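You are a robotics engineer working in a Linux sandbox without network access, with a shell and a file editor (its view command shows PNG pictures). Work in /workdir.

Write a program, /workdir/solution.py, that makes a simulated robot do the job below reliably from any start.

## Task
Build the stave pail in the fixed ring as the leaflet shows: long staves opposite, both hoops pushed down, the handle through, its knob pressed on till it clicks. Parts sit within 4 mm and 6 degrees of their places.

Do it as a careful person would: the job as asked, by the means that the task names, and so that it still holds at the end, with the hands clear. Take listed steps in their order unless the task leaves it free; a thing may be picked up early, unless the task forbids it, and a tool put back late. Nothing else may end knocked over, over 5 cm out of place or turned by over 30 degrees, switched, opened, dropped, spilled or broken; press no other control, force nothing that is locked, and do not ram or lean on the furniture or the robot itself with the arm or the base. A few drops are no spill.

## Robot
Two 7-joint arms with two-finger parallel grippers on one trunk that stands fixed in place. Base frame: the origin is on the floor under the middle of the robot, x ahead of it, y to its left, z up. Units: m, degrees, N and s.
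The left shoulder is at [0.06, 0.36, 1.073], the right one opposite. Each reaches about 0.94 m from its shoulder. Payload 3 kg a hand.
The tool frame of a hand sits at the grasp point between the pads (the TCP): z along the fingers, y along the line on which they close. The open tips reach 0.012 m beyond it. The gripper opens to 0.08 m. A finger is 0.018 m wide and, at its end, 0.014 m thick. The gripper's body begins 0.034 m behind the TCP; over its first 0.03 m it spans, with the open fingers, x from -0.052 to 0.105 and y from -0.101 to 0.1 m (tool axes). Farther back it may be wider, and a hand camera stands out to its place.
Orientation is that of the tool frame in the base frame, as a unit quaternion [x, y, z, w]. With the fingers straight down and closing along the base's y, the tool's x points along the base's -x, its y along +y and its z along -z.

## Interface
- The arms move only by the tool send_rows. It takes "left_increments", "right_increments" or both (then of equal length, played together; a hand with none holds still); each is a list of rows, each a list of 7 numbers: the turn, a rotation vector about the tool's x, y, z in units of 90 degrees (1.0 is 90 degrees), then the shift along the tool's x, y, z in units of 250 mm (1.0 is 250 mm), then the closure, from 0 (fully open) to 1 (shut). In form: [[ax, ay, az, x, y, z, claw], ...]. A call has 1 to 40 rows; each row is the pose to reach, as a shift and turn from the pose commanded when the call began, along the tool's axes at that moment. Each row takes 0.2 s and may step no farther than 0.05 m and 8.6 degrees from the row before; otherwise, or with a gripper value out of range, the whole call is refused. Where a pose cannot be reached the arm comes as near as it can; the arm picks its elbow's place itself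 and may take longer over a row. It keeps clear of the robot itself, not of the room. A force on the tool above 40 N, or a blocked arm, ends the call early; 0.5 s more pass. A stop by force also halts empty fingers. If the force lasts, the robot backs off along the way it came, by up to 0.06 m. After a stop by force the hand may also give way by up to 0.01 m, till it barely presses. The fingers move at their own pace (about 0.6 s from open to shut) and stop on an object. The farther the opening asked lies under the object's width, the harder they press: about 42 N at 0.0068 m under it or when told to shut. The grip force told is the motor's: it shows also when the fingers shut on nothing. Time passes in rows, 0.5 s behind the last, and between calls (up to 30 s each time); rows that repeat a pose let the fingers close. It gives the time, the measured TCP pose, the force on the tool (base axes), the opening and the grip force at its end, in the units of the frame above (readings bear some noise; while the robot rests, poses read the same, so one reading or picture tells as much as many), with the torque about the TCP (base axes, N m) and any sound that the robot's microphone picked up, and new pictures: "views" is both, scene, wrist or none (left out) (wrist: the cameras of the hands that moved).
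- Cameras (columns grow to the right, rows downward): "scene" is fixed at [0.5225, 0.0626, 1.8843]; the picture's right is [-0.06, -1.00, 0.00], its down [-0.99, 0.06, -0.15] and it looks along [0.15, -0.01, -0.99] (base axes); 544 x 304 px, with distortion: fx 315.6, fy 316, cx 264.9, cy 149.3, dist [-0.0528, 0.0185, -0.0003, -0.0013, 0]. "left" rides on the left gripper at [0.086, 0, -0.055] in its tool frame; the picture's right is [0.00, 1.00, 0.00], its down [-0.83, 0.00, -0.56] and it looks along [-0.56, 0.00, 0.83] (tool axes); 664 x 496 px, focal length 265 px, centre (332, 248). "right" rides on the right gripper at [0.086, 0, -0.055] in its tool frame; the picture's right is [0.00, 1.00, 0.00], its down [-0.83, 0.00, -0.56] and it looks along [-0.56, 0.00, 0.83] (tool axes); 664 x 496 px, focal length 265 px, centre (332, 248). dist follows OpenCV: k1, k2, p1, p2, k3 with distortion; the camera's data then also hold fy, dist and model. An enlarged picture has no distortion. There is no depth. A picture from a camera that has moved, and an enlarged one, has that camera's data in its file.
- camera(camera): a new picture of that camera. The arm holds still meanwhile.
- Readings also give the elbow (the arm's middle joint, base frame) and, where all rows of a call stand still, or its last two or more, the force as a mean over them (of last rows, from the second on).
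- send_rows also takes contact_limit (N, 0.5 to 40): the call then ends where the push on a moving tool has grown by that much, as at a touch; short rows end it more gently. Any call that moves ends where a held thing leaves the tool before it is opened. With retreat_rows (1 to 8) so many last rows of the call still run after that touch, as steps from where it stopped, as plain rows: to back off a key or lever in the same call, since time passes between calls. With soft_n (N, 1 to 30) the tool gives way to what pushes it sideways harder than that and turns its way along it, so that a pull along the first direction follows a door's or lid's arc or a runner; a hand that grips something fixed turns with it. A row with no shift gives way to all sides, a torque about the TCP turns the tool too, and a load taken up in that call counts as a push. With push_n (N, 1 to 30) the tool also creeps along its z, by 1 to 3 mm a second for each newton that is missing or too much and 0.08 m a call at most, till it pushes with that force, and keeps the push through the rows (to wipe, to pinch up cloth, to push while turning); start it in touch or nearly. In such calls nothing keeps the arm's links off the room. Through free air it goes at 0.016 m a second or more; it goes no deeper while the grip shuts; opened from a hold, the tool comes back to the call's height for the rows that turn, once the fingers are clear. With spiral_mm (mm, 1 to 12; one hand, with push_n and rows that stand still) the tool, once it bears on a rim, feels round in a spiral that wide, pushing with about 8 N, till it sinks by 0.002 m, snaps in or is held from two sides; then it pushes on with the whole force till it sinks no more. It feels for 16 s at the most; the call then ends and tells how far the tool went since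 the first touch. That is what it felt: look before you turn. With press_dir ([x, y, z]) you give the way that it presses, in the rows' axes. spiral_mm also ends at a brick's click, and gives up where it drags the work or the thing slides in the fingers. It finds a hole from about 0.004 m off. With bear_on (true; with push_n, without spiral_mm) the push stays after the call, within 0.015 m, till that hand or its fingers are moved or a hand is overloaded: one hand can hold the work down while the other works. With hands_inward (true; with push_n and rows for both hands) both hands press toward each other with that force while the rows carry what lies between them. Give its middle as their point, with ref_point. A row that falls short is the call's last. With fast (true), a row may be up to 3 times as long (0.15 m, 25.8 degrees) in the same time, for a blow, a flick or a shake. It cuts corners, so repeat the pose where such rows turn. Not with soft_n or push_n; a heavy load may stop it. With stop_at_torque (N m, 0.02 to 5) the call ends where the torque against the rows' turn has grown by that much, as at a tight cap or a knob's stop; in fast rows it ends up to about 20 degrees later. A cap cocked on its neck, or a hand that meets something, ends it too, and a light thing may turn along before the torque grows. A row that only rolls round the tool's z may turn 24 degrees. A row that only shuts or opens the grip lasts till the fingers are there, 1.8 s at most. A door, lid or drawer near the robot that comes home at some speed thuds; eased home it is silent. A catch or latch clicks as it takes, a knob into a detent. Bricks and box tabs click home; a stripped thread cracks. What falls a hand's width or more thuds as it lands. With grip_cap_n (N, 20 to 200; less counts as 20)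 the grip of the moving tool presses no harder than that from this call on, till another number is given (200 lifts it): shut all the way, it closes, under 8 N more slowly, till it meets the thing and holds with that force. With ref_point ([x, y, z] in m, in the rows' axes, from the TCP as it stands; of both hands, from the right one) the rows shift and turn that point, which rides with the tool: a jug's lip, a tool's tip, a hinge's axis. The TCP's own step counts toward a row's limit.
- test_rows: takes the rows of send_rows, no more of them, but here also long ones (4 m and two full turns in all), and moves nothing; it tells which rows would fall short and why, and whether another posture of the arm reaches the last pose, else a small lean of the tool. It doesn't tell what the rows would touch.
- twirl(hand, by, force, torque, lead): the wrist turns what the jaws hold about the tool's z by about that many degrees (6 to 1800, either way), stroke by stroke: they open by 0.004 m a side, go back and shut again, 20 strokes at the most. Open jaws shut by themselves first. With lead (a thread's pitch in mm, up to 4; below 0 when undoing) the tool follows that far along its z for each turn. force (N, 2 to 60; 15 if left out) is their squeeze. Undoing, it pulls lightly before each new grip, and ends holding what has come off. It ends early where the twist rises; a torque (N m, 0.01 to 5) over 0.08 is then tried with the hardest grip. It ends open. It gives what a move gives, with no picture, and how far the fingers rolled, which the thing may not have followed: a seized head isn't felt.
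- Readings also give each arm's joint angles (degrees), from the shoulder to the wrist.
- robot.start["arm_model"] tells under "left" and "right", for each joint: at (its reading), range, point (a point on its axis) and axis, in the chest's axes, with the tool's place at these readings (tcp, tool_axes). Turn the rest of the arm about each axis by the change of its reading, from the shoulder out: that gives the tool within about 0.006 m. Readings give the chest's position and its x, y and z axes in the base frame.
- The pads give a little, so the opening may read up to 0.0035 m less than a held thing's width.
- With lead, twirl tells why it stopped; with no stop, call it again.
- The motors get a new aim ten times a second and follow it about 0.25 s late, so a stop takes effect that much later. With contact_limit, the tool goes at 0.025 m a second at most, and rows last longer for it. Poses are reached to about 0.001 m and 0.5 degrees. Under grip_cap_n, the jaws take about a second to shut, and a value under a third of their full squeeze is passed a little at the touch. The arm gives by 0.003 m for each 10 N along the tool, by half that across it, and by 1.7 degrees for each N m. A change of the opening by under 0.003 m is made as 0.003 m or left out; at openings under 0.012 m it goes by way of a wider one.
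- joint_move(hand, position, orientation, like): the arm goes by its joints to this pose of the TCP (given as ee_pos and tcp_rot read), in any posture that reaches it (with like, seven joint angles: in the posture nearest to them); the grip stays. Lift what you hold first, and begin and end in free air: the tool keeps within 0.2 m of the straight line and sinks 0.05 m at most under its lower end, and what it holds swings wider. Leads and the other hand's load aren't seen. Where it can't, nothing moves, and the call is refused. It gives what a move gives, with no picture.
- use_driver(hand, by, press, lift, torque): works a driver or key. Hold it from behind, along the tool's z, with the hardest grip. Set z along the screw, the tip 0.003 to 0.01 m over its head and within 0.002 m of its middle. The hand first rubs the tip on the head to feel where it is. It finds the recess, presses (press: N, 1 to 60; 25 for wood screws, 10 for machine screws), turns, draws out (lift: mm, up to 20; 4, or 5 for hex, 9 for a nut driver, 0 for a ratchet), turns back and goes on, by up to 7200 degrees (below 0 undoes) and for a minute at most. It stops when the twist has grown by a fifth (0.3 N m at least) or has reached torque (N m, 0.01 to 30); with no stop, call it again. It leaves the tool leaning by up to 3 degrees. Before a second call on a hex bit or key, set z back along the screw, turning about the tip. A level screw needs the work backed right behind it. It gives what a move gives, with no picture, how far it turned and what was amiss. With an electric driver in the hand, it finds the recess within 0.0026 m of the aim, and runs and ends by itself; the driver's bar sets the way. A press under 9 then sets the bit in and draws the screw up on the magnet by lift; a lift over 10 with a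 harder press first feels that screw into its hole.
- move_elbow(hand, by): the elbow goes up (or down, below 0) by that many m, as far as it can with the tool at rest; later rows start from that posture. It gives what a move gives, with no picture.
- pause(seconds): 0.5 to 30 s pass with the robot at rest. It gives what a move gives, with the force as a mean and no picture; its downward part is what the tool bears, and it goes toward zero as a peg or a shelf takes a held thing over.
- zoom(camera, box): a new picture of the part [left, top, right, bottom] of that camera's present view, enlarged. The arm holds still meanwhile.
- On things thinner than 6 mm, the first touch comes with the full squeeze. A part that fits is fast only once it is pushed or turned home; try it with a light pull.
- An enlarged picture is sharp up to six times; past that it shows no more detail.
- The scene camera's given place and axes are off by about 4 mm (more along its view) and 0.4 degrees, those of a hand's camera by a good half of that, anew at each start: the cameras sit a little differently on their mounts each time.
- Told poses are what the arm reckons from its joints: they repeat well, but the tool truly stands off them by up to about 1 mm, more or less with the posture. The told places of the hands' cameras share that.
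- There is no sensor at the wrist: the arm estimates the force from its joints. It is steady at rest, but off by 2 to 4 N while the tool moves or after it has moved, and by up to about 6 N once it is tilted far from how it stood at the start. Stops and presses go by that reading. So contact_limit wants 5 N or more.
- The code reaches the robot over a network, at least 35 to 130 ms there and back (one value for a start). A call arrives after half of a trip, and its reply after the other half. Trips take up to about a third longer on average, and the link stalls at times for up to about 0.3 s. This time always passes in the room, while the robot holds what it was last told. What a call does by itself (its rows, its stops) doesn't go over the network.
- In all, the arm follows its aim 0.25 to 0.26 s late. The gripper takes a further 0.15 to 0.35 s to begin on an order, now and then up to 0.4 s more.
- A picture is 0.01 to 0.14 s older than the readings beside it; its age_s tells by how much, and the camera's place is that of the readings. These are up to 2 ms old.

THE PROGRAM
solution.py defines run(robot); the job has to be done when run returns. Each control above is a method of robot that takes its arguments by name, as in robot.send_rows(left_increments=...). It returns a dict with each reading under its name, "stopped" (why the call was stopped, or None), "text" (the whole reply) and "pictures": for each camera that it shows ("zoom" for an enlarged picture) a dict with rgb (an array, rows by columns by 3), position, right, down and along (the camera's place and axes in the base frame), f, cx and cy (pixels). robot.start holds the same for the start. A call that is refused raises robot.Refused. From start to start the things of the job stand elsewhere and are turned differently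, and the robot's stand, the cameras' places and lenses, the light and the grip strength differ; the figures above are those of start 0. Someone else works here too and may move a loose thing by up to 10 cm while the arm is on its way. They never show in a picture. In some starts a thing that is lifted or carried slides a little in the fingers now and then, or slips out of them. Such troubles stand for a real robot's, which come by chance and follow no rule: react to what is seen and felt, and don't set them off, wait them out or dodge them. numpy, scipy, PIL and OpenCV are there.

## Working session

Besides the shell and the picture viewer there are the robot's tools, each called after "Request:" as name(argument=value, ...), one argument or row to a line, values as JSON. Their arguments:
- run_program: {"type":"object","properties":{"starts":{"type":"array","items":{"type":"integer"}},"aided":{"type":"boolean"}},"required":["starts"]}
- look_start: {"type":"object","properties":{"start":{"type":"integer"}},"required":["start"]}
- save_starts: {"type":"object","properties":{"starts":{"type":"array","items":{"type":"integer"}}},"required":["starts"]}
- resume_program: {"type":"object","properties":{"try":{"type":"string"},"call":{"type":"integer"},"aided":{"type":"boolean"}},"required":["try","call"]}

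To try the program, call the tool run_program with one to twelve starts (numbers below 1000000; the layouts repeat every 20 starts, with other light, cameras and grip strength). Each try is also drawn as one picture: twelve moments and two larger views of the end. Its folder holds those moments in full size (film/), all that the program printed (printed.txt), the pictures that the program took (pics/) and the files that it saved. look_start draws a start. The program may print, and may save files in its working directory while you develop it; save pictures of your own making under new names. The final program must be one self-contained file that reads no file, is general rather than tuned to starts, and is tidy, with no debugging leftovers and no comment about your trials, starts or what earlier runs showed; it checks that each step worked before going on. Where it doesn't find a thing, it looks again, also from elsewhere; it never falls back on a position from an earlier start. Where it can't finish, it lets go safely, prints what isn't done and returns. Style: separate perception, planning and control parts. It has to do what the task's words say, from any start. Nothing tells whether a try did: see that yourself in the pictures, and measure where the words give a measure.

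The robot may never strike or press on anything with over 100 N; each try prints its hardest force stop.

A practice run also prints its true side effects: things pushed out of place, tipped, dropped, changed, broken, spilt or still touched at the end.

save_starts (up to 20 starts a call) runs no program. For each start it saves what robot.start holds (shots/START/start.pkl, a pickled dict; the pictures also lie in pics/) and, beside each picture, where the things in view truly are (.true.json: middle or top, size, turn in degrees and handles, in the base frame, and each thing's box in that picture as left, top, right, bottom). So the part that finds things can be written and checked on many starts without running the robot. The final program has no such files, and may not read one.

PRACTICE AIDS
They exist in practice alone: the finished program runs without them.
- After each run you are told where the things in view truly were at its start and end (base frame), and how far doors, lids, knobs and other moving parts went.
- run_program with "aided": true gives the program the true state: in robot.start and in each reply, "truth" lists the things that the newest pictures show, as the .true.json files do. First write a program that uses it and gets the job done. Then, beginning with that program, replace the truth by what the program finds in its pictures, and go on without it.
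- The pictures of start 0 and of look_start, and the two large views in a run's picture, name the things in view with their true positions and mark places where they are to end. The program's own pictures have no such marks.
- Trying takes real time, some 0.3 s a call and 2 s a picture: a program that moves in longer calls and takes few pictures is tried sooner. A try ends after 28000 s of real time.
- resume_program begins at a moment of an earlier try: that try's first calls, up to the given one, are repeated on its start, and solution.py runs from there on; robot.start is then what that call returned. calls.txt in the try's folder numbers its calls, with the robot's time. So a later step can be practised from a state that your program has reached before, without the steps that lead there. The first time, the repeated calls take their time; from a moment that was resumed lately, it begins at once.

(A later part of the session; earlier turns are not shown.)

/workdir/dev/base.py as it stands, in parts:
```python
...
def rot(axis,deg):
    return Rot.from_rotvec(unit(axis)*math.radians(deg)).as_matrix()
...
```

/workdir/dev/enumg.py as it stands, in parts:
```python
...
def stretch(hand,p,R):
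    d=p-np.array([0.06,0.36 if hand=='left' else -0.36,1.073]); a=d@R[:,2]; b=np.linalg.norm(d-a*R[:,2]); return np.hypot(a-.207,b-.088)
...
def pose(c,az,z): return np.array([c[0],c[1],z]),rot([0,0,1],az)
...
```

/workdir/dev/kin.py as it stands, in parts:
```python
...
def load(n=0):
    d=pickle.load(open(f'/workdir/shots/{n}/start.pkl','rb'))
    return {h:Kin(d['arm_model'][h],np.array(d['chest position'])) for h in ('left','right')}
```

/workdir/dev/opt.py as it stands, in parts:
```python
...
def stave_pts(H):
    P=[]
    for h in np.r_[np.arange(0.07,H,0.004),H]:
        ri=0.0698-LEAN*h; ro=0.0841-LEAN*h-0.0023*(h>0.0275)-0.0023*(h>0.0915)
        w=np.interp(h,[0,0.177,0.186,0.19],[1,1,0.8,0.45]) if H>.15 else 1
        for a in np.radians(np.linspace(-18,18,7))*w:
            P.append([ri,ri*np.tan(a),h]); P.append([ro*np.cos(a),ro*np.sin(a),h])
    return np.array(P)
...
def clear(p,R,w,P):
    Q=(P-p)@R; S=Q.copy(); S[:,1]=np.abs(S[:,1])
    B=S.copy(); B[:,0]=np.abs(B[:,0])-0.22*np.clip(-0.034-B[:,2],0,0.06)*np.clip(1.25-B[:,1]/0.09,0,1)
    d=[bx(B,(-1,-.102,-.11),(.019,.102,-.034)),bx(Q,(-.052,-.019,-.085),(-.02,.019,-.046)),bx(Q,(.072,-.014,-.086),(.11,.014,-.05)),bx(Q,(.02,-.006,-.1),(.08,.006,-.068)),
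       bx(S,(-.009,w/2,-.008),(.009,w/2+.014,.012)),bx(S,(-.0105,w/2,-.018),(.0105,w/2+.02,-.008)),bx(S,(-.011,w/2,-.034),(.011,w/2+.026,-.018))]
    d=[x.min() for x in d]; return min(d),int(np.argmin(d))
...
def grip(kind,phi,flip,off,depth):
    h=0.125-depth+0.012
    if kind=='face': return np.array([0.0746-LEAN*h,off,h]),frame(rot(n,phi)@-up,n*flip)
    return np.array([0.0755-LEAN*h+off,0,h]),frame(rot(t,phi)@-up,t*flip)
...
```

```bash
cd /workdir; ls; ls dev runs | head -80; cat dev/base.py
```

```text
dev
pics
runs
shots
solution.py
start0
dev:
base.py
enumg.py
geo.py
kin.py
mk.sh
mont.py
opt.py
opt2.py
t1.py

runs:
002_start16
003_start10
004_start16
005_start16
006_start16
007_start1
007_start2
007_start3
007_start4
007_start5
007_start6
008_start10
008_start11
008_start12
008_start13
008_start2
008_start7
008_start8
008_start9
import numpy as np, cv2, math
from scipy.spatial.transform import Rotation as Rot, Slerp

def unit(v):
    v=np.asarray(v,float); return v/np.linalg.norm(v)
def rot(axis,deg):
    return Rot.from_rotvec(unit(axis)*math.radians(deg)).as_matrix()
def frame(z,y):
    z=unit(z); y=np.asarray(y,float); y=unit(y-z*(y@z)); return np.column_stack([np.cross(y,z),y,z])
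DOWN=frame([0,0,-1],[0,1,0])
CAM_P=np.array([0.086,0,-0.055]); CAM_A=unit([-0.5618,0,0.8272])

VERB=True
np.set_printoptions(suppress=True,precision=4,linewidth=200)
class Arm:
    def __init__(s,robot,name):
        s.robot=robot; s.name=name; s.claw=0.0; s.read(robot.start); s.cp,s.cR=s.p.copy(),s.R.copy()
        s.claw=float(np.clip(1-s.width/0.08,0,1)) if s.grip<5 else 1.0
    def read(s,r):
        n=s.name; s.last=r
        s.p=np.array(r[n+'_ee_pos']); s.R=Rot.from_quat(r[n+'_tcp_rot']).as_matrix()
        s.f=np.array(r[n+'_wrist_force']); s.width=r[n+'_gripper_width']; s.grip=r[n+'_grasp_force']; s.q=np.array(r[n+'_joint angles'])
        s.tq=np.array(r[n+'_torque'])
    def rows(s,poses,claw):
        out=[]
        for p,R in poses:
            out.append([*(Rot.from_matrix(s.cR.T@R).as_rotvec()/(np.pi/2)),*(s.cR.T@(p-s.cp)/0.25),claw])
        return [[float(x) for x in r] for r in out]
    def line(s,p,R,step=0.03,turn=7):
        rv=Rot.from_matrix(s.cR.T@R).as_rotvec()
        n=max(1,int(np.ceil(max(np.linalg.norm(p-s.cp)/step,np.degrees(np.linalg.norm(rv))/turn))))
        return [(s.cp+(p-s.cp)*t,s.cR@Rot.from_rotvec(rv*t).as_matrix()) for t in np.arange(1,n+1)/n]
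    def play(s,poses,claw=None,**kw):
        if claw is not None: s.claw=claw
        while poses:
            part,poses=poses[:40],poses[40:]
            r=s.robot.send_rows(**{s.name+'_increments':s.rows(part,s.claw)},**kw); s.read(r)
            if r['stopped']:
                s.cp,s.cR=s.p.copy(),s.R.copy(); break
            s.cp,s.cR=part[-1][0].copy(),part[-1][1].copy()
        return r
    def go(s,p,R=None,claw=None,step=0.03,turn=7,hold=0,**kw):
        R=s.cR if R is None else R; p=np.asarray(p,float)
        ps=s.line(p,R,step,turn); ps+=[ps[-1]]*hold
        r=s.play(ps,claw,**kw)
        e=np.linalg.norm(s.p-p); a=np.degrees(Rot.from_matrix(s.R.T@R).magnitude())
        if VERB or r['stopped'] or e>0.003: print(s.name,'go',np.round(p,4),'err %.1fmm %.1fdeg'%(e*1e3,a),'F',s.f,'w',s.width,'q',s.q,r['stopped'] or '')
        if VERB and (e>0.003 or a>2): print('   TEXT',[l for l in r['text'].split('\n') if not l.startswith(('left_','right_','chest','time'))])
        return r
    def jm(s,p,R,like=None):
        kw={} if like is None else dict(like=[float(x) for x in like])
        r=s.robot.joint_move(hand=s.name,position=[float(x) for x in p],orientation=[float(x) for x in Rot.from_matrix(R).as_quat()],**kw)
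        s.read(r); s.cp,s.cR=np.array(p,float),R.copy(); print(s.name,'jm',s.p,s.q,r['stopped']); return r
    def look(s): return s.robot.camera(camera=s.name)['pictures'][s.name]
    def zoom(s,pt,size,name=None):
        c=s.cp+s.cR@CAM_P; al=s.cR@CAM_A; ri=s.cR[:,1]; dn=np.cross(al,ri); d=np.asarray(pt)-c
        u=332+265*(d@ri)/(d@al); v=248+265*(d@dn)/(d@al); h=265*size/2/(d@al)
        box=[max(0,u-h),max(0,v-h*.747),min(664,u+h),min(496,v+h*.747)]
        return s.robot.zoom(camera=s.name,box=[int(round(b)) for b in box])['pictures']['zoom']
def cam_pose(cam,target,yaxis):
    """tool pose that puts the camera at cam looking at target, picture-right along yaxis"""
    al=unit(np.asarray(target,float)-cam); y=np.asarray(yaxis,float); y=unit(y-al*(y@al))
    Rc=np.column_stack([y,np.cross(al,y),al]); Tc=np.column_stack([[0,1,0],np.cross(CAM_A,[0,1,0]),CAM_A])
    R=Rc@Tc.T; return np.asarray(cam)-R@CAM_P,R
```

```bash
cd /workdir; cat dev/kin.py dev/opt.py dev/enumg.py dev/t1.py dev/geo.py dev/mont.py dev/mk.sh
```

```text
import numpy as np, pickle
from scipy.spatial.transform import Rotation as Rot
class Kin:
    def __init__(s,m,chest):
        s.at=np.array(m['at']); s.rng=np.array(m['range']); s.pt=np.array(m['point'])+chest; s.ax=np.array(m['axis']); s.ax/=np.linalg.norm(s.ax,axis=1)[:,None]
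        s.tcp=np.array(m['tcp'])+chest; s.R0=Rot.from_matrix(np.array(m['tool_axes']).T).as_matrix()
    def fk(s,q):
        R=np.eye(3); t=np.zeros(3); P=[];A=[]
        Rs=Rot.from_rotvec(s.ax*np.radians(q-s.at)[:,None]).as_matrix()
        for i in range(7):
            P.append(R@s.pt[i]+t); A.append(R@s.ax[i])
            t=t+R@(s.pt[i]-Rs[i]@s.pt[i]); R=R@Rs[i]
        return R@s.tcp+t,R@s.R0,np.array(P),np.array(A)
    def ik(s,p,R,q,it=100,margin=3):
        q=np.array(q,float)
        for _ in range(it):
            x,Rr,P,A=s.fk(q); e=np.r_[p-x,0.3*Rot.from_matrix(R@Rr.T).as_rotvec()]
            if np.linalg.norm(e)<1e-4: break
            J=np.r_[np.cross(A,x-P).T,0.3*A.T]
            d=J.T@np.linalg.solve(J@J.T+1e-4*np.eye(6),e); d*=min(1,0.3/np.abs(d).max())
            q=np.clip(q+np.degrees(d),s.rng[:,0]+margin,s.rng[:,1]-margin)
        return q,np.linalg.norm(e)
def load(n=0):
    d=pickle.load(open(f'/workdir/shots/{n}/start.pkl','rb'))
    return {h:Kin(d['arm_model'][h],np.array(d['chest position'])) for h in ('left','right')}
import sys; sys.path.insert(0,'/workdir/dev')
from base import *; from kin import *
from enumg import stretch,pose,LEAN,q7
def stave_pts(H):
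    P=[]
    for h in np.r_[np.arange(0.07,H,0.004),H]:
        ri=0.0698-LEAN*h; ro=0.0841-LEAN*h-0.0023*(h>0.0275)-0.0023*(h>0.0915)
        w=np.interp(h,[0,0.177,0.186,0.19],[1,1,0.8,0.45]) if H>.15 else 1
        for a in np.radians(np.linspace(-18,18,7))*w:
            P.append([ri,ri*np.tan(a),h]); P.append([ro*np.cos(a),ro*np.sin(a),h])
    return np.array(P)
def bx(Q,lo,hi):
    lo=np.array(lo);hi=np.array(hi);d=np.abs(Q-(lo+hi)/2)-(hi-lo)/2; return np.linalg.norm(np.maximum(d,0),axis=1)+np.minimum(d.max(1),0)
def clear(p,R,w,P):
    Q=(P-p)@R; S=Q.copy(); S[:,1]=np.abs(S[:,1])
    B=S.copy(); B[:,0]=np.abs(B[:,0])-0.22*np.clip(-0.034-B[:,2],0,0.06)*np.clip(1.25-B[:,1]/0.09,0,1)
    d=[bx(B,(-1,-.102,-.11),(.019,.102,-.034)),bx(Q,(-.052,-.019,-.085),(-.02,.019,-.046)),bx(Q,(.072,-.014,-.086),(.11,.014,-.05)),bx(Q,(.02,-.006,-.1),(.08,.006,-.068)),
       bx(S,(-.009,w/2,-.008),(.009,w/2+.014,.012)),bx(S,(-.0105,w/2,-.018),(.0105,w/2+.02,-.008)),bx(S,(-.011,w/2,-.034),(.011,w/2+.026,-.018))]
    d=[x.min() for x in d]; return min(d),int(np.argmin(d))
up=unit([-LEAN,0,1]); n=unit([1,0,LEAN]); t=np.array([0,1.,0])
def grip(kind,phi,flip,off,depth):
    h=0.125-depth+0.012
    if kind=='face': return np.array([0.0746-LEAN*h,off,h]),frame(rot(n,phi)@-up,n*flip)
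    return np.array([0.0755-LEAN*h+off,0,h]),frame(rot(t,phi)@-up,t*flip)
def overlap(kind,g,G):
    # pad centre area on the stave
    u,v=np.meshgrid(np.linspace(-.008,.008,9),np.linspace(-.005,.0115,9)); P=g+u.reshape(-1,1)*G[:,0]+v.reshape(-1,1)*G[:,2]
    if kind=='face': return ((P[:,2]<0.125)&(np.abs(P[:,1])<0.02)).mean()
    return ((P[:,2]<0.125)&(np.abs(P[:,0]-(0.0755-LEAN*P[:,2]))<0.0011)).sum()/9
if __name__=='__main__':
  C=(0.81,0.1)
  def put(az):
    T=pose(C,az,0.755); return stave_pts(0.19 if abs(az)==90 else .125)@T[1].T+T[0]
  order=[-18,18,-54,54,234,126,198,162]
  for i,az in enumerate(order):
    obst=np.concatenate([put(a) for a in [90,-90]+order[:i]])
    for rs,depth in [(0,0.012),(0.008,0.012),(0.012,0.012),(0.016,0.012),(0.022,0.012)]:
        T=pose(C,az,0.755+rs); best={}
        for kind in ('face','edge'):
          for flip in (1,-1):
            for phi in range(-60,61,3):
              for off in (np.arange(-.012,.0121,.004) if kind=='face' else (-.004,0,.004)):
                g,G=grip(kind,phi,flip,off,depth); p=T[0]+T[1]@g; R=T[1]@G
                m=0.719-stretch('left',p,R)
                if m<0.003 or overlap(kind,g,G)<0.5: continue
                c,part=clear(p,R,0.018 if kind=='face' else 0.052,obst)
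                if c>best.get(kind,(-1,))[0]+1e-5: best[kind]=(c,m,part,flip,phi,off)
        print(az,rs,' | '.join('%s c%.1f m%.0f part%d flip%d phi%d off%.0f'%(k,b[0]*1e3,b[1]*1e3,b[2],b[3],b[4],b[5]*1e3) for k,b in best.items()))
import sys; sys.path.insert(0,'/workdir/dev')
from base import *; from kin import *
K=load(); LEAN=math.tan(math.radians(3))
def stave_pts(H):
    P=[]
    for h in np.r_[np.arange(0,H,0.006),H]:
        ri=0.0698-LEAN*h; ro=0.084-LEAN*h-0.0023*(h>0.0275)-0.0021*(h>0.0915)
        for a in np.radians(np.linspace(-18,18,7)):
            P.append([ri,ri*np.tan(a),h]); P.append([ro*np.cos(a),ro*np.sin(a),h])
    return np.array(P)
def boxes(w):
    B=[((-.021,.021),(-.102,.102),(-.07,-.034)),((-.032,.032),(-.102,.102),(-.11,-.07)),((-.052,-.02),(-.02,.02),(-.085,-.046)),((.072,.11),(-.015,.015),(-.086,-.05)),((.02,.08),(-.007,.007),(-.1,-.068)),((-.042,.042),(-.042,.042),(-.26,-.1))]
    for s in (1,-1):
        B+= [((-.009,.009),sorted((s*w/2,s*(w/2+.014))),(-.008,.011)),((-.011,.011),sorted((s*w/2,s*(w/2+.02))),(-.018,-.008)),((-.011,.011),sorted((s*w/2,s*(w/2+.027))),(-.034,-.018))]
    B=np.array(B); return B.mean(2),(B[:,:,1]-B[:,:,0])/2
def clear(p,R,w,P,skip=0):
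    c,h=boxes(w); Q=(P-p)@R; d=np.abs(Q[:,None]-c)-h
    d=np.linalg.norm(np.maximum(d,0),axis=2)+np.minimum(d.max(2),0)
    return (d[:,:6] if skip else d).min()
def grip(kind,phi,flip,H,depth):
    up=unit([-LEAN,0,1]); n=unit([1,0,LEAN]); t=np.array([0,1.,0]); h=H-depth
    if kind=='face': return np.array([0.0746-LEAN*h,0,h]),frame(rot(n,phi)@-up,n*flip)
    return np.array([0.0755-LEAN*h,0,h]),frame(rot(t,phi)@-up,t*flip)
def stretch(hand,p,R):
    d=p-np.array([0.06,0.36 if hand=='left' else -0.36,1.073]); a=d@R[:,2]; b=np.linalg.norm(d-a*R[:,2]); return np.hypot(a-.207,b-.088)
def q7(hand,p,R):
    k=K[hand]; best=None
    for s in (-130,-40,60):
        q0=k.at.copy(); q0[6]=s; q0[0]=20 if abs(p[1]-k.pt[0][1])>0.2 else 0
        q,e=k.ik(p,R,q0,it=60)
        if e<1e-3: return q
    return None
def pose(c,az,z): return np.array([c[0],c[1],z]),rot([0,0,1],az)
def scan(name,T,H,obst,hands=('left','right')):
    own=stave_pts(H)@T[1].T+T[0]
    for hand in hands:
      for kind in ('face','edge'):
        for flip in (1,-1):
            out=[]
            for phi in range(-90,91,10):
                g,G=grip(kind,phi,flip,H,0.013 if H<.15 else 0.018); p=T[0]+T[1]@g; R=T[1]@G
                s=stretch(hand,p,R)
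                if s>0.716: continue
                c=min(clear(p,R,0.02 if kind=='face' else 0.056,obst),clear(p,R,0.02,own,1)+0.005)
                if c<0.002: continue
                q=q7(hand,p,R)
                if q is None: continue
                out.append('%d(%d,c%d,j%d)'%(phi,(0.719-s)*1e3,c*1e3,q[6]))
            if out: print(name,hand,kind,flip,' '.join(out if len(out)<6 else out[:2]+['..',out[len(out)//2],'..']+out[-2:]))
if __name__=='__main__':
    C=(0.81,0.1); table=np.array([[x,y,0.771] for x in np.arange(.6,1,.02) for y in np.arange(-.4,.4,.02)])
    obst=table
    for az in [90,-90,-18,18,-54,54,126,162,234,198]:
        H=0.19 if abs(az)==90 else 0.125; T=pose(C,az,0.755)
        scan('slot%d'%az,T,H,obst); obst=np.r_[obst,stave_pts(H)@T[1].T+T[0]]
    rack=[(0.854,-0.263),(0.854,-0.097),(0.649,-0.097),(0.649,-0.18),(0.649,-0.263),(0.717,-0.097),(0.717,-0.18),(0.717,-0.263),(0.785,-0.097),(0.785,-0.18)]
    Ts=[(pose((x+(0.0706 if x>.8 else 0.0728),y),180,0.748),0.19 if x>.8 else .125) for x,y in rack]
    for i,(T,H) in enumerate(Ts):
        o=np.concatenate([table]+[stave_pts(h)@t[1].T+t[0] for t,h in Ts[i+1:]])
        scan('rack%s'%(rack[i],),T,H,o)
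VERB=False
def run(robot):
    A=Arm(robot,'right'); L=Arm(robot,'left'); L.go([0.5,0.45,1.05])
    G=frame([-0.07,0,-1],[-1,0,0])
    spots=[(0.649,-0.263),(0.649,-0.18),(0.649,-0.097),(0.717,-0.263),(0.717,-0.18),(0.717,-0.097)]
    lost=set()
    for k in range(18):
        x,y=spots[k%6]
        if k%6 in lost: continue
        g=np.array([x+0.0055,y,0.862])
        A.go(g+[0,0,0.06],G,claw=0.7,step=0.045,turn=8)
        A.go(g,G,step=0.02)
        t0=A.go(g,G,claw=1)['time']
        for i,(p,R,kw) in enumerate([(g+[0,0,0.14],G,dict(step=0.02)),([0.62,0.0,1.02],rot([0,0,1],40)@G,{}),(g+[0,0,0.14],G,dict(views='scene'))]):
            r=A.go(p,R,**kw)
            if r['stopped']: break
        if r['stopped']:
            print('k',k,'phase',i,'dt',r['time']-t0,A.p-g); lost.add(k%6); A.go(A.cp+[0,0,0.05],G); continue
        T=[t for t in r['truth'] if t['name']=='short stave']
        t=min(T,key=lambda t:np.linalg.norm(np.array(t['centre'])-(A.p-[0.005,0,0.052])))
        d=(np.array(t['centre'])-A.p)*1e3-[-5.5,0,-52]
        if np.linalg.norm(d)>2.2 or t['tilt']>0: print('k',k,np.round(d,1),t['yaw'],t['tilt'],A.width,A.grip)
        if np.linalg.norm(d)>30: d*=0
        A.go(g+[0,0,0.04]-d*1e-3*(np.linalg.norm(d)>2.5),G); A.go(g+[0,0,0.001]-d*1e-3*(np.linalg.norm(d)>2.5),G,step=0.01)
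        A.go(A.cp,claw=0.7); A.go(A.cp+[0,0,0.06])
    print('grip',r['right_grasp_force'])
import json,numpy as np
from PIL import Image
def pic(f):
    d=json.load(open(f.replace('.png','.json'))); d={k:(np.array(v) if isinstance(v,list) else v) for k,v in d.items()}; d['rgb']=np.array(Image.open(f).convert('RGB')); return d
def ray(c,u,v): return c['along']+c['right']*(u-c['cx'])/c['f']+c['down']*(v-c['cy'])/c['f']
def hit(c,u,v,axis,val):
    d=ray(c,u,v); return c['position']+d*(val-c['position'][axis])/d[axis]
import sys,glob
from PIL import Image,ImageDraw
def mont(fs,cols=3,w=544,out='/workdir/pics/m.png'):
    ims=[Image.open(f).convert('RGB') for f in fs]; ims=[i.resize((w,int(i.height*w/i.width)),Image.LANCZOS) for i in ims]
    h=max(i.height for i in ims); rows=(len(ims)+cols-1)//cols
    W=Image.new('RGB',(w*cols,h*rows))
    for k,(i,f) in enumerate(zip(ims,fs)):
        ImageDraw.Draw(i).text((3,3),f.split('/')[-1][:-4],fill=(255,255,0)); W.paste(i,(k%cols*w,k//cols*h))
    W.save(out)
if __name__=='__main__':
    mont(sys.argv[3:],int(sys.argv[1]),int(sys.argv[2]))
#!/bin/bash
cd /workdir; cat "$@" > solution.py
```

View /workdir/start0/pics/000_scene.png

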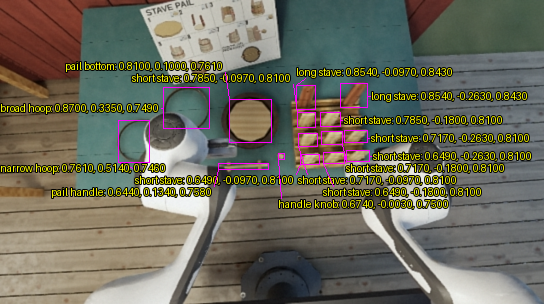

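```bash
cd /workdir; ls pics runs/00[2-6]*/pics | head -120; cat dev/opt2.py; python3 -c "
import json
d=json.load(open('shots/0/pics/000_scene.true.json'))
print(json.dumps(d)[:3000])"
```

```text
pics:
m.png
m1.png
scenes0.png
scenes1.png

runs/002_start16/pics:
000_left.json
000_left.png
000_right.json
000_right.png
000_scene.json
000_scene.png
001_zoom.json
001_zoom.png
002_zoom.json
002_zoom.png
003_zoom.json
003_zoom.png
004_zoom.json
004_zoom.png
005_zoom.json
005_zoom.png
006_zoom.json
006_zoom.png
007_zoom.json
007_zoom.png
008_zoom.json
008_zoom.png

runs/003_start10/pics:
000_left.json
000_left.png
000_right.json
000_right.png
000_scene.json
000_scene.png

runs/004_start16/pics:
000_left.json
000_left.png
000_right.json
000_right.png
000_scene.json
000_scene.png
001_left.json
001_left.png
002_zoom.json
002_zoom.png
003_left.json
003_left.png
004_zoom.json
004_zoom.png
005_zoom.json
005_zoom.png
006_zoom.json
006_zoom.png
007_zoom.json
007_zoom.png
008_left.json
008_left.png
010_zoom.json
010_zoom.png
011_zoom.json
011_zoom.png
012_zoom.json
012_zoom.png
016_right.json
016_right.png
017_zoom.json
017_zoom.png
018_zoom.json
018_zoom.png

runs/005_start16/pics:
000_left.json
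000_left.png
000_right.json
000_right.png
000_scene.json
000_scene.png
005_zoom.json
005_zoom.png
007_zoom.json
007_zoom.png
010_zoom.json
010_zoom.png
012_right.json
012_right.png
013_right.json
013_right.png
017_zoom.json
017_zoom.png
018_zoom.json
018_zoom.png
019_zoom.json
019_zoom.png
020_zoom.json
020_zoom.png
023_zoom.json
023_zoom.png
024_zoom.json
024_zoom.png
028_zoom.json
028_zoom.png
029_zoom.json
029_zoom.png
033_zoom.json
033_zoom.png

runs/006_start16/pics:
000_left.json
000_left.png
000_right.json
000_right.png
000_scene.json
000_scene.png
006_left.json
006_left.png
007_zoom.json
from opt import *
C=(0.81,0.1)
def put(az):
    T=pose(C,az,0.755); return stave_pts(0.19 if abs(az)==90 else .125)@T[1].T+T[0]
def tilt(az,beta,side,rs):
    # tilt inward about the foot, along the side plane of the neighbour on that side
    p,R=pose(C,az,0.755+rs); piv=np.array([0.079,0,0.008]); d=rot([0,0,1],18*side)@[1,0,0]
    Q=rot(np.cross([0,0,1],d),-beta); return p+R@(piv-Q@piv),R@Q
done=[90,-90]
for az,side,betas in [(-54,-1,(3,5,7,9)),(-18,-1,(3,5,7,9)),(54,1,(0,2,4,6)),(18,0,(0,)),(234,1,(0,)),(126,-1,(0,)),(198,0,(0,)),(162,0,(0,))]:
    obst=np.concatenate([put(a) for a in done]); done.append(az)
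    for beta in betas:
      s=''
      for rs,depth in [(0,0.017),(0.005,0.015),(0.008,0.013)]:
        T=tilt(az,beta,side,rs); best=(-1,)*7
        for flip in (1,-1):
            for phi in range(-30,31,2):
              for off in np.arange(-.012,.0121,.004):
                g,G=grip('face',phi,flip,off,depth); p=T[0]+T[1]@g; R=T[1]@G
                m=0.719-stretch('left',p,R)
                if m<0.002: continue
                c,part=clear(p,R,0.016,obst)
                sc=min(c,m-0.002)
                if sc>best[0]: best=(sc,c,m,part,flip,phi,off)
        b=best[1:]; s+=' | c%.1f m%.0f part%d flip%d phi%d off%.0f'%(b[0]*1e3,b[1]*1e3,b[2],b[3],b[4],b[5]*1e3)
      print(az,beta,s)
{"time_s": 0.0, "things": [{"name": "long stave", "centre": [0.854, -0.263, 0.843], "size": [0.024, 0.051, 0.19], "yaw": -180.0, "tilt": 0, "foot_top_z": [0.748, 0.938], "box": [340, 83, 367, 107]}, {"name": "short stave", "centre": [0.785, -0.18, 0.81], "size": [0.021, 0.051, 0.125], "yaw": -180.0, "tilt": 0, "foot_top_z": [0.748, 0.873], "box": [320, 112, 340, 126]}, {"name": "short stave", "centre": [0.785, -0.097, 0.81], "size": [0.021, 0.051, 0.125], "yaw": -180.0, "tilt": 0, "foot_top_z": [0.748, 0.873], "box": [297, 112, 315, 127]}, {"name": "short stave", "centre": [0.717, -0.263, 0.81], "size": [0.021, 0.051, 0.125], "yaw": -180.0, "tilt": 0, "foot_top_z": [0.748, 0.873], "box": [344, 130, 367, 142]}, {"name": "short stave", "centre": [0.717, -0.18, 0.81], "size": [0.021, 0.051, 0.125], "yaw": -180.0, "tilt": 0, "foot_top_z": [0.748, 0.873], "box": [321, 131, 342, 144]}, {"name": "long stave", "centre": [0.854, -0.097, 0.843], "size": [0.024, 0.051, 0.19], "yaw": -180.0, "tilt": 0, "foot_top_z": [0.748, 0.938], "box": [296, 85, 315, 109]}, {"name": "short stave", "centre": [0.717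, -0.097, 0.81], "size": [0.021, 0.051, 0.125], "yaw": -180.0, "tilt": 0, "foot_top_z": [0.748, 0.873], "box": [298, 133, 317, 146]}, {"name": "short stave", "centre": [0.649, -0.263, 0.81], "size": [0.021, 0.051, 0.125], "yaw": -180.0, "tilt": 0, "foot_top_z": [0.748, 0.873], "box": [346, 150, 369, 161]}, {"name": "short stave", "centre": [0.649, -0.18, 0.81], "size": [0.021, 0.051, 0.125], "yaw": -180.0, "tilt": 0, "foot_top_z": [0.748, 0.873], "box": [323, 152, 344, 163]}, {"name": "short stave", "centre": [0.649, -0.097, 0.81], "size": [0.021, 0.051, 0.125], "yaw": -180.0, "tilt": 0, "foot_top_z": [0.748, 0.873], "box": [300, 154, 319, 164]}, {"name": "broad hoop", "centre": [0.87, 0.335, 0.749], "size": [0.167, 0.167, 0.018], "yaw": -90.0, "tilt": 0, "foot_top_z": [0.74, 0.758], "box": [163, 87, 209, 128]}, {"name": "narrow hoop", "centre": [0.761, 0.514, 0.746], "size": [0.156, 0.156, 0.012], "yaw": -86.0, "tilt": 0, "foot_top_z": [0.74, 0.752], "box": [118, 120, 149, 162]}, {"name": "pail handle", "centre": [0.644, 0.134, 0.758], "size": [0.022, 0.022, 0.18], "yaw": 0.0, "tilt": 90, "foot_top_z": [0.745, 0.77], "box": [218, 163, 268, 169]}, {"name": "handle knob", "centre": [0.674, -0.003, 0.75], "size": [0.022, 0.022, 0.02], "yaw": 25.0, "tilt": 0, "foot_top_z": [0.74, 0.76], "box": [278, 153, 284, 159]}, {"name": "pail bottom", "centre": [0.81, 0.1, 0.761], "size": [0.15, 0.158, 0.012], "yaw": -90.0, "tilt": 0, "foot_top_z": [0.755, 0.767], "box": [229, 99, 271, 142]}]}
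```

```bash
cd /workdir; python3 dev/mont.py 3 544 runs/002_start16/pics/00[1-8]_zoom.png; ls runs/004_start16/pics/*.png | wc -l
```

```text
17
```

View /workdir/pics/m.png

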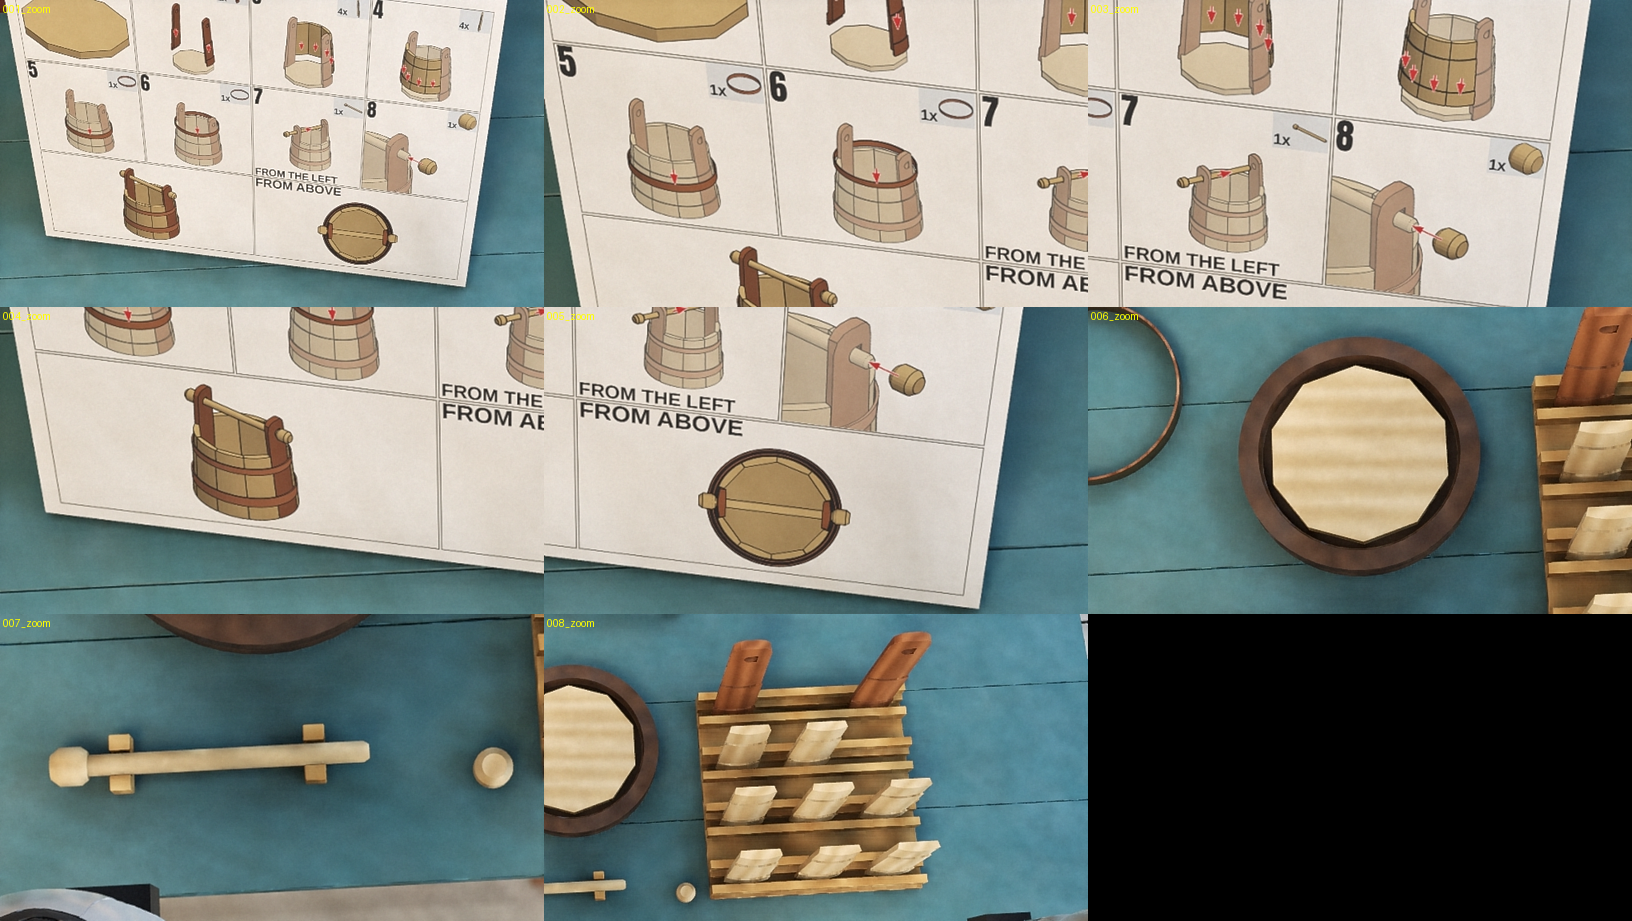

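```bash
cd /workdir/dev; cat > opt3.py <<'E'
from opt import *
C=(0.81,0.1)
def put(az):
    T=pose(C,az,0.755); return stave_pts(0.19 if abs(az)==90 else .125)@T[1].T+T[0]
def tilt(az,beta,side,rs):
    p,R=pose(C,az,0.755+rs); piv=np.array([0.079,0,0.008]); d=rot([0,0,1],18*side)@[1,0,0]
    Q=rot(np.cross([0,0,1],d),-beta); return p+R@(piv-Q@piv),R@Q
obst=np.concatenate([put(a) for a in (90,-90)]); obst=obst[obst[:,2]>0.87]
for az,side,kind,betas in [(-54,-1,'face',(0,2,4,6)),(-18,-1,'face',(4,6,8)),(-18,0,'edge',(-2,0,3)),(18,0,'edge',(0,)),(18,0,'face',(0,2)),(54,1,'face',(0,2))]:
    for beta in betas:
      s=''
      for rs in (0.006,0.012,0.018,0.024,0.030):
        T=tilt(az,beta,side,rs); best=(-1,)*7
        for flip in (1,-1):
            for phi in range(-60,61,2):
              for off in (np.arange(-.012,.0121,.004) if kind=='face' else (-.004,0,.004)):
                g,G=grip(kind,phi,flip,off,0.012); p=T[0]+T[1]@g; R=T[1]@G
                m=0.719-stretch('left',p,R)
                if m<0.002 or m>0.02: continue
                c,part=clear(p,R,0.016 if kind=='face' else 0.05,obst)
                if c>best[0]: best=(c,c,m,part,flip,phi,off)
        b=best[1:]; s+=' | c%.1f m%.0f p%d f%d %d o%.0f'%(b[0]*1e3,b[1]*1e3,b[2],b[3],b[4],b[5]*1e3)
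      print(az,kind,beta,s)
E
time python3 opt3.py
```

```text
-54 face 0  | c-21.2 m4 p0 f1 28 o12 | c-17.2 m4 p0 f1 28 o12 | c-13.2 m4 p0 f1 28 o12 | c-9.3 m4 p0 f1 28 o12 | c-5.3 m4 p0 f-1 28 o12
-54 face 2  | c-12.7 m3 p0 f-1 22 o12 | c-9.3 m3 p0 f-1 22 o12 | c-5.9 m3 p0 f-1 22 o12 | c-2.4 m3 p0 f-1 22 o12 | c1.0 m3 p0 f-1 22 o12
-54 face 4  | c-6.2 m4 p0 f-1 18 o12 | c-3.2 m4 p0 f-1 18 o12 | c-0.2 m4 p0 f-1 18 o12 | c2.7 m4 p0 f-1 18 o12 | c5.7 m4 p0 f-1 18 o12
-54 face 6  | c-2.3 m2 p0 f-1 10 o4 | c1.5 m3 p0 f-1 12 o8 | c4.1 m4 p0 f-1 14 o12 | c5.2 m3 p0 f-1 12 o8 | c6.3 m6 p0 f-1 14 o8
-18 face 4  | c-1000.0 m-1000 p-1 f-1 -1 o-1000 | c-1000.0 m-1000 p-1 f-1 -1 o-1000 | c-1000.0 m-1000 p-1 f-1 -1 o-1000 | c-1000.0 m-1000 p-1 f-1 -1 o-1000 | c-1000.0 m-1000 p-1 f-1 -1 o-1000
-18 face 6  | c-1000.0 m-1000 p-1 f-1 -1 o-1000 | c-1000.0 m-1000 p-1 f-1 -1 o-1000 | c-1000.0 m-1000 p-1 f-1 -1 o-1000 | c-1000.0 m-1000 p-1 f-1 -1 o-1000 | c-1000.0 m-1000 p-1 f-1 -1 o-1000
-18 face 8  | c-1000.0 m-1000 p-1 f-1 -1 o-1000 | c-1000.0 m-1000 p-1 f-1 -1 o-1000 | c-1000.0 m-1000 p-1 f-1 -1 o-1000 | c-1000.0 m-1000 p-1 f-1 -1 o-1000 | c-1000.0 m-1000 p-1 f-1 -1 o-1000
-18 edge -2  | c-5.8 m4 p0 f1 -20 o4 | c-2.9 m4 p0 f1 -20 o4 | c0.0 m4 p0 f1 -20 o4 | c2.9 m4 p0 f1 -20 o4 | c5.8 m5 p0 f1 -20 o4
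-18 edge 0  | c-7.1 m3 p0 f1 -16 o4 | c-4.5 m3 p0 f1 -16 o4 | c-1.8 m3 p0 f1 -16 o4 | c0.9 m3 p0 f1 -16 o4 | c3.6 m3 p0 f1 -16 o4
-18 edge 3  | c-11.8 m6 p0 f1 -12 o4 | c-9.2 m6 p0 f1 -12 o4 | c-6.6 m6 p0 f1 -12 o4 | c-4.0 m6 p0 f1 -12 o4 | c-1.4 m6 p0 f1 -12 o4
18 edge 0  | c-7.1 m6 p0 f1 -16 o4 | c-4.5 m6 p0 f1 -16 o4 | c-1.8 m6 p0 f1 -16 o4 | c0.9 m6 p0 f1 -16 o4 | c3.6 m6 p0 f1 -16 o4
18 face 0  | c7.9 m2 p0 f1 -24 o-12 | c11.3 m2 p0 f1 -24 o-12 | c14.8 m2 p0 f1 -24 o-12 | c18.2 m2 p0 f1 -24 o-12 | c20.7 m2 p2 f1 -24 o-12
18 face 2  | c12.6 m5 p0 f1 -20 o-12 | c15.0 m4 p3 f1 -18 o-8 | c17.2 m4 p3 f1 -18 o-8 | c19.9 m3 p0 f1 -16 o-4 | c22.4 m3 p2 f1 -16 o-4
54 face 0  | c3.7 m3 p3 f1 -6 o-12 | c6.2 m3 p0 f1 -6 o-12 | c8.2 m3 p0 f1 -6 o-12 | c9.9 m3 p0 f1 -6 o-12 | c11.8 m2 p0 f1 -6 o-12
54 face 2  | c2.5 m4 p3 f1 -6 o-12 | c7.9 m4 p0 f1 -6 o-12 | c9.0 m3 p2 f1 -6 o-12 | c10.1 m10 p0 f1 -8 o-12 | c10.8 m9 p0 f1 -8 o-12
real	0m5.110s
user	0m4.090s
sys	0m0.140s
```

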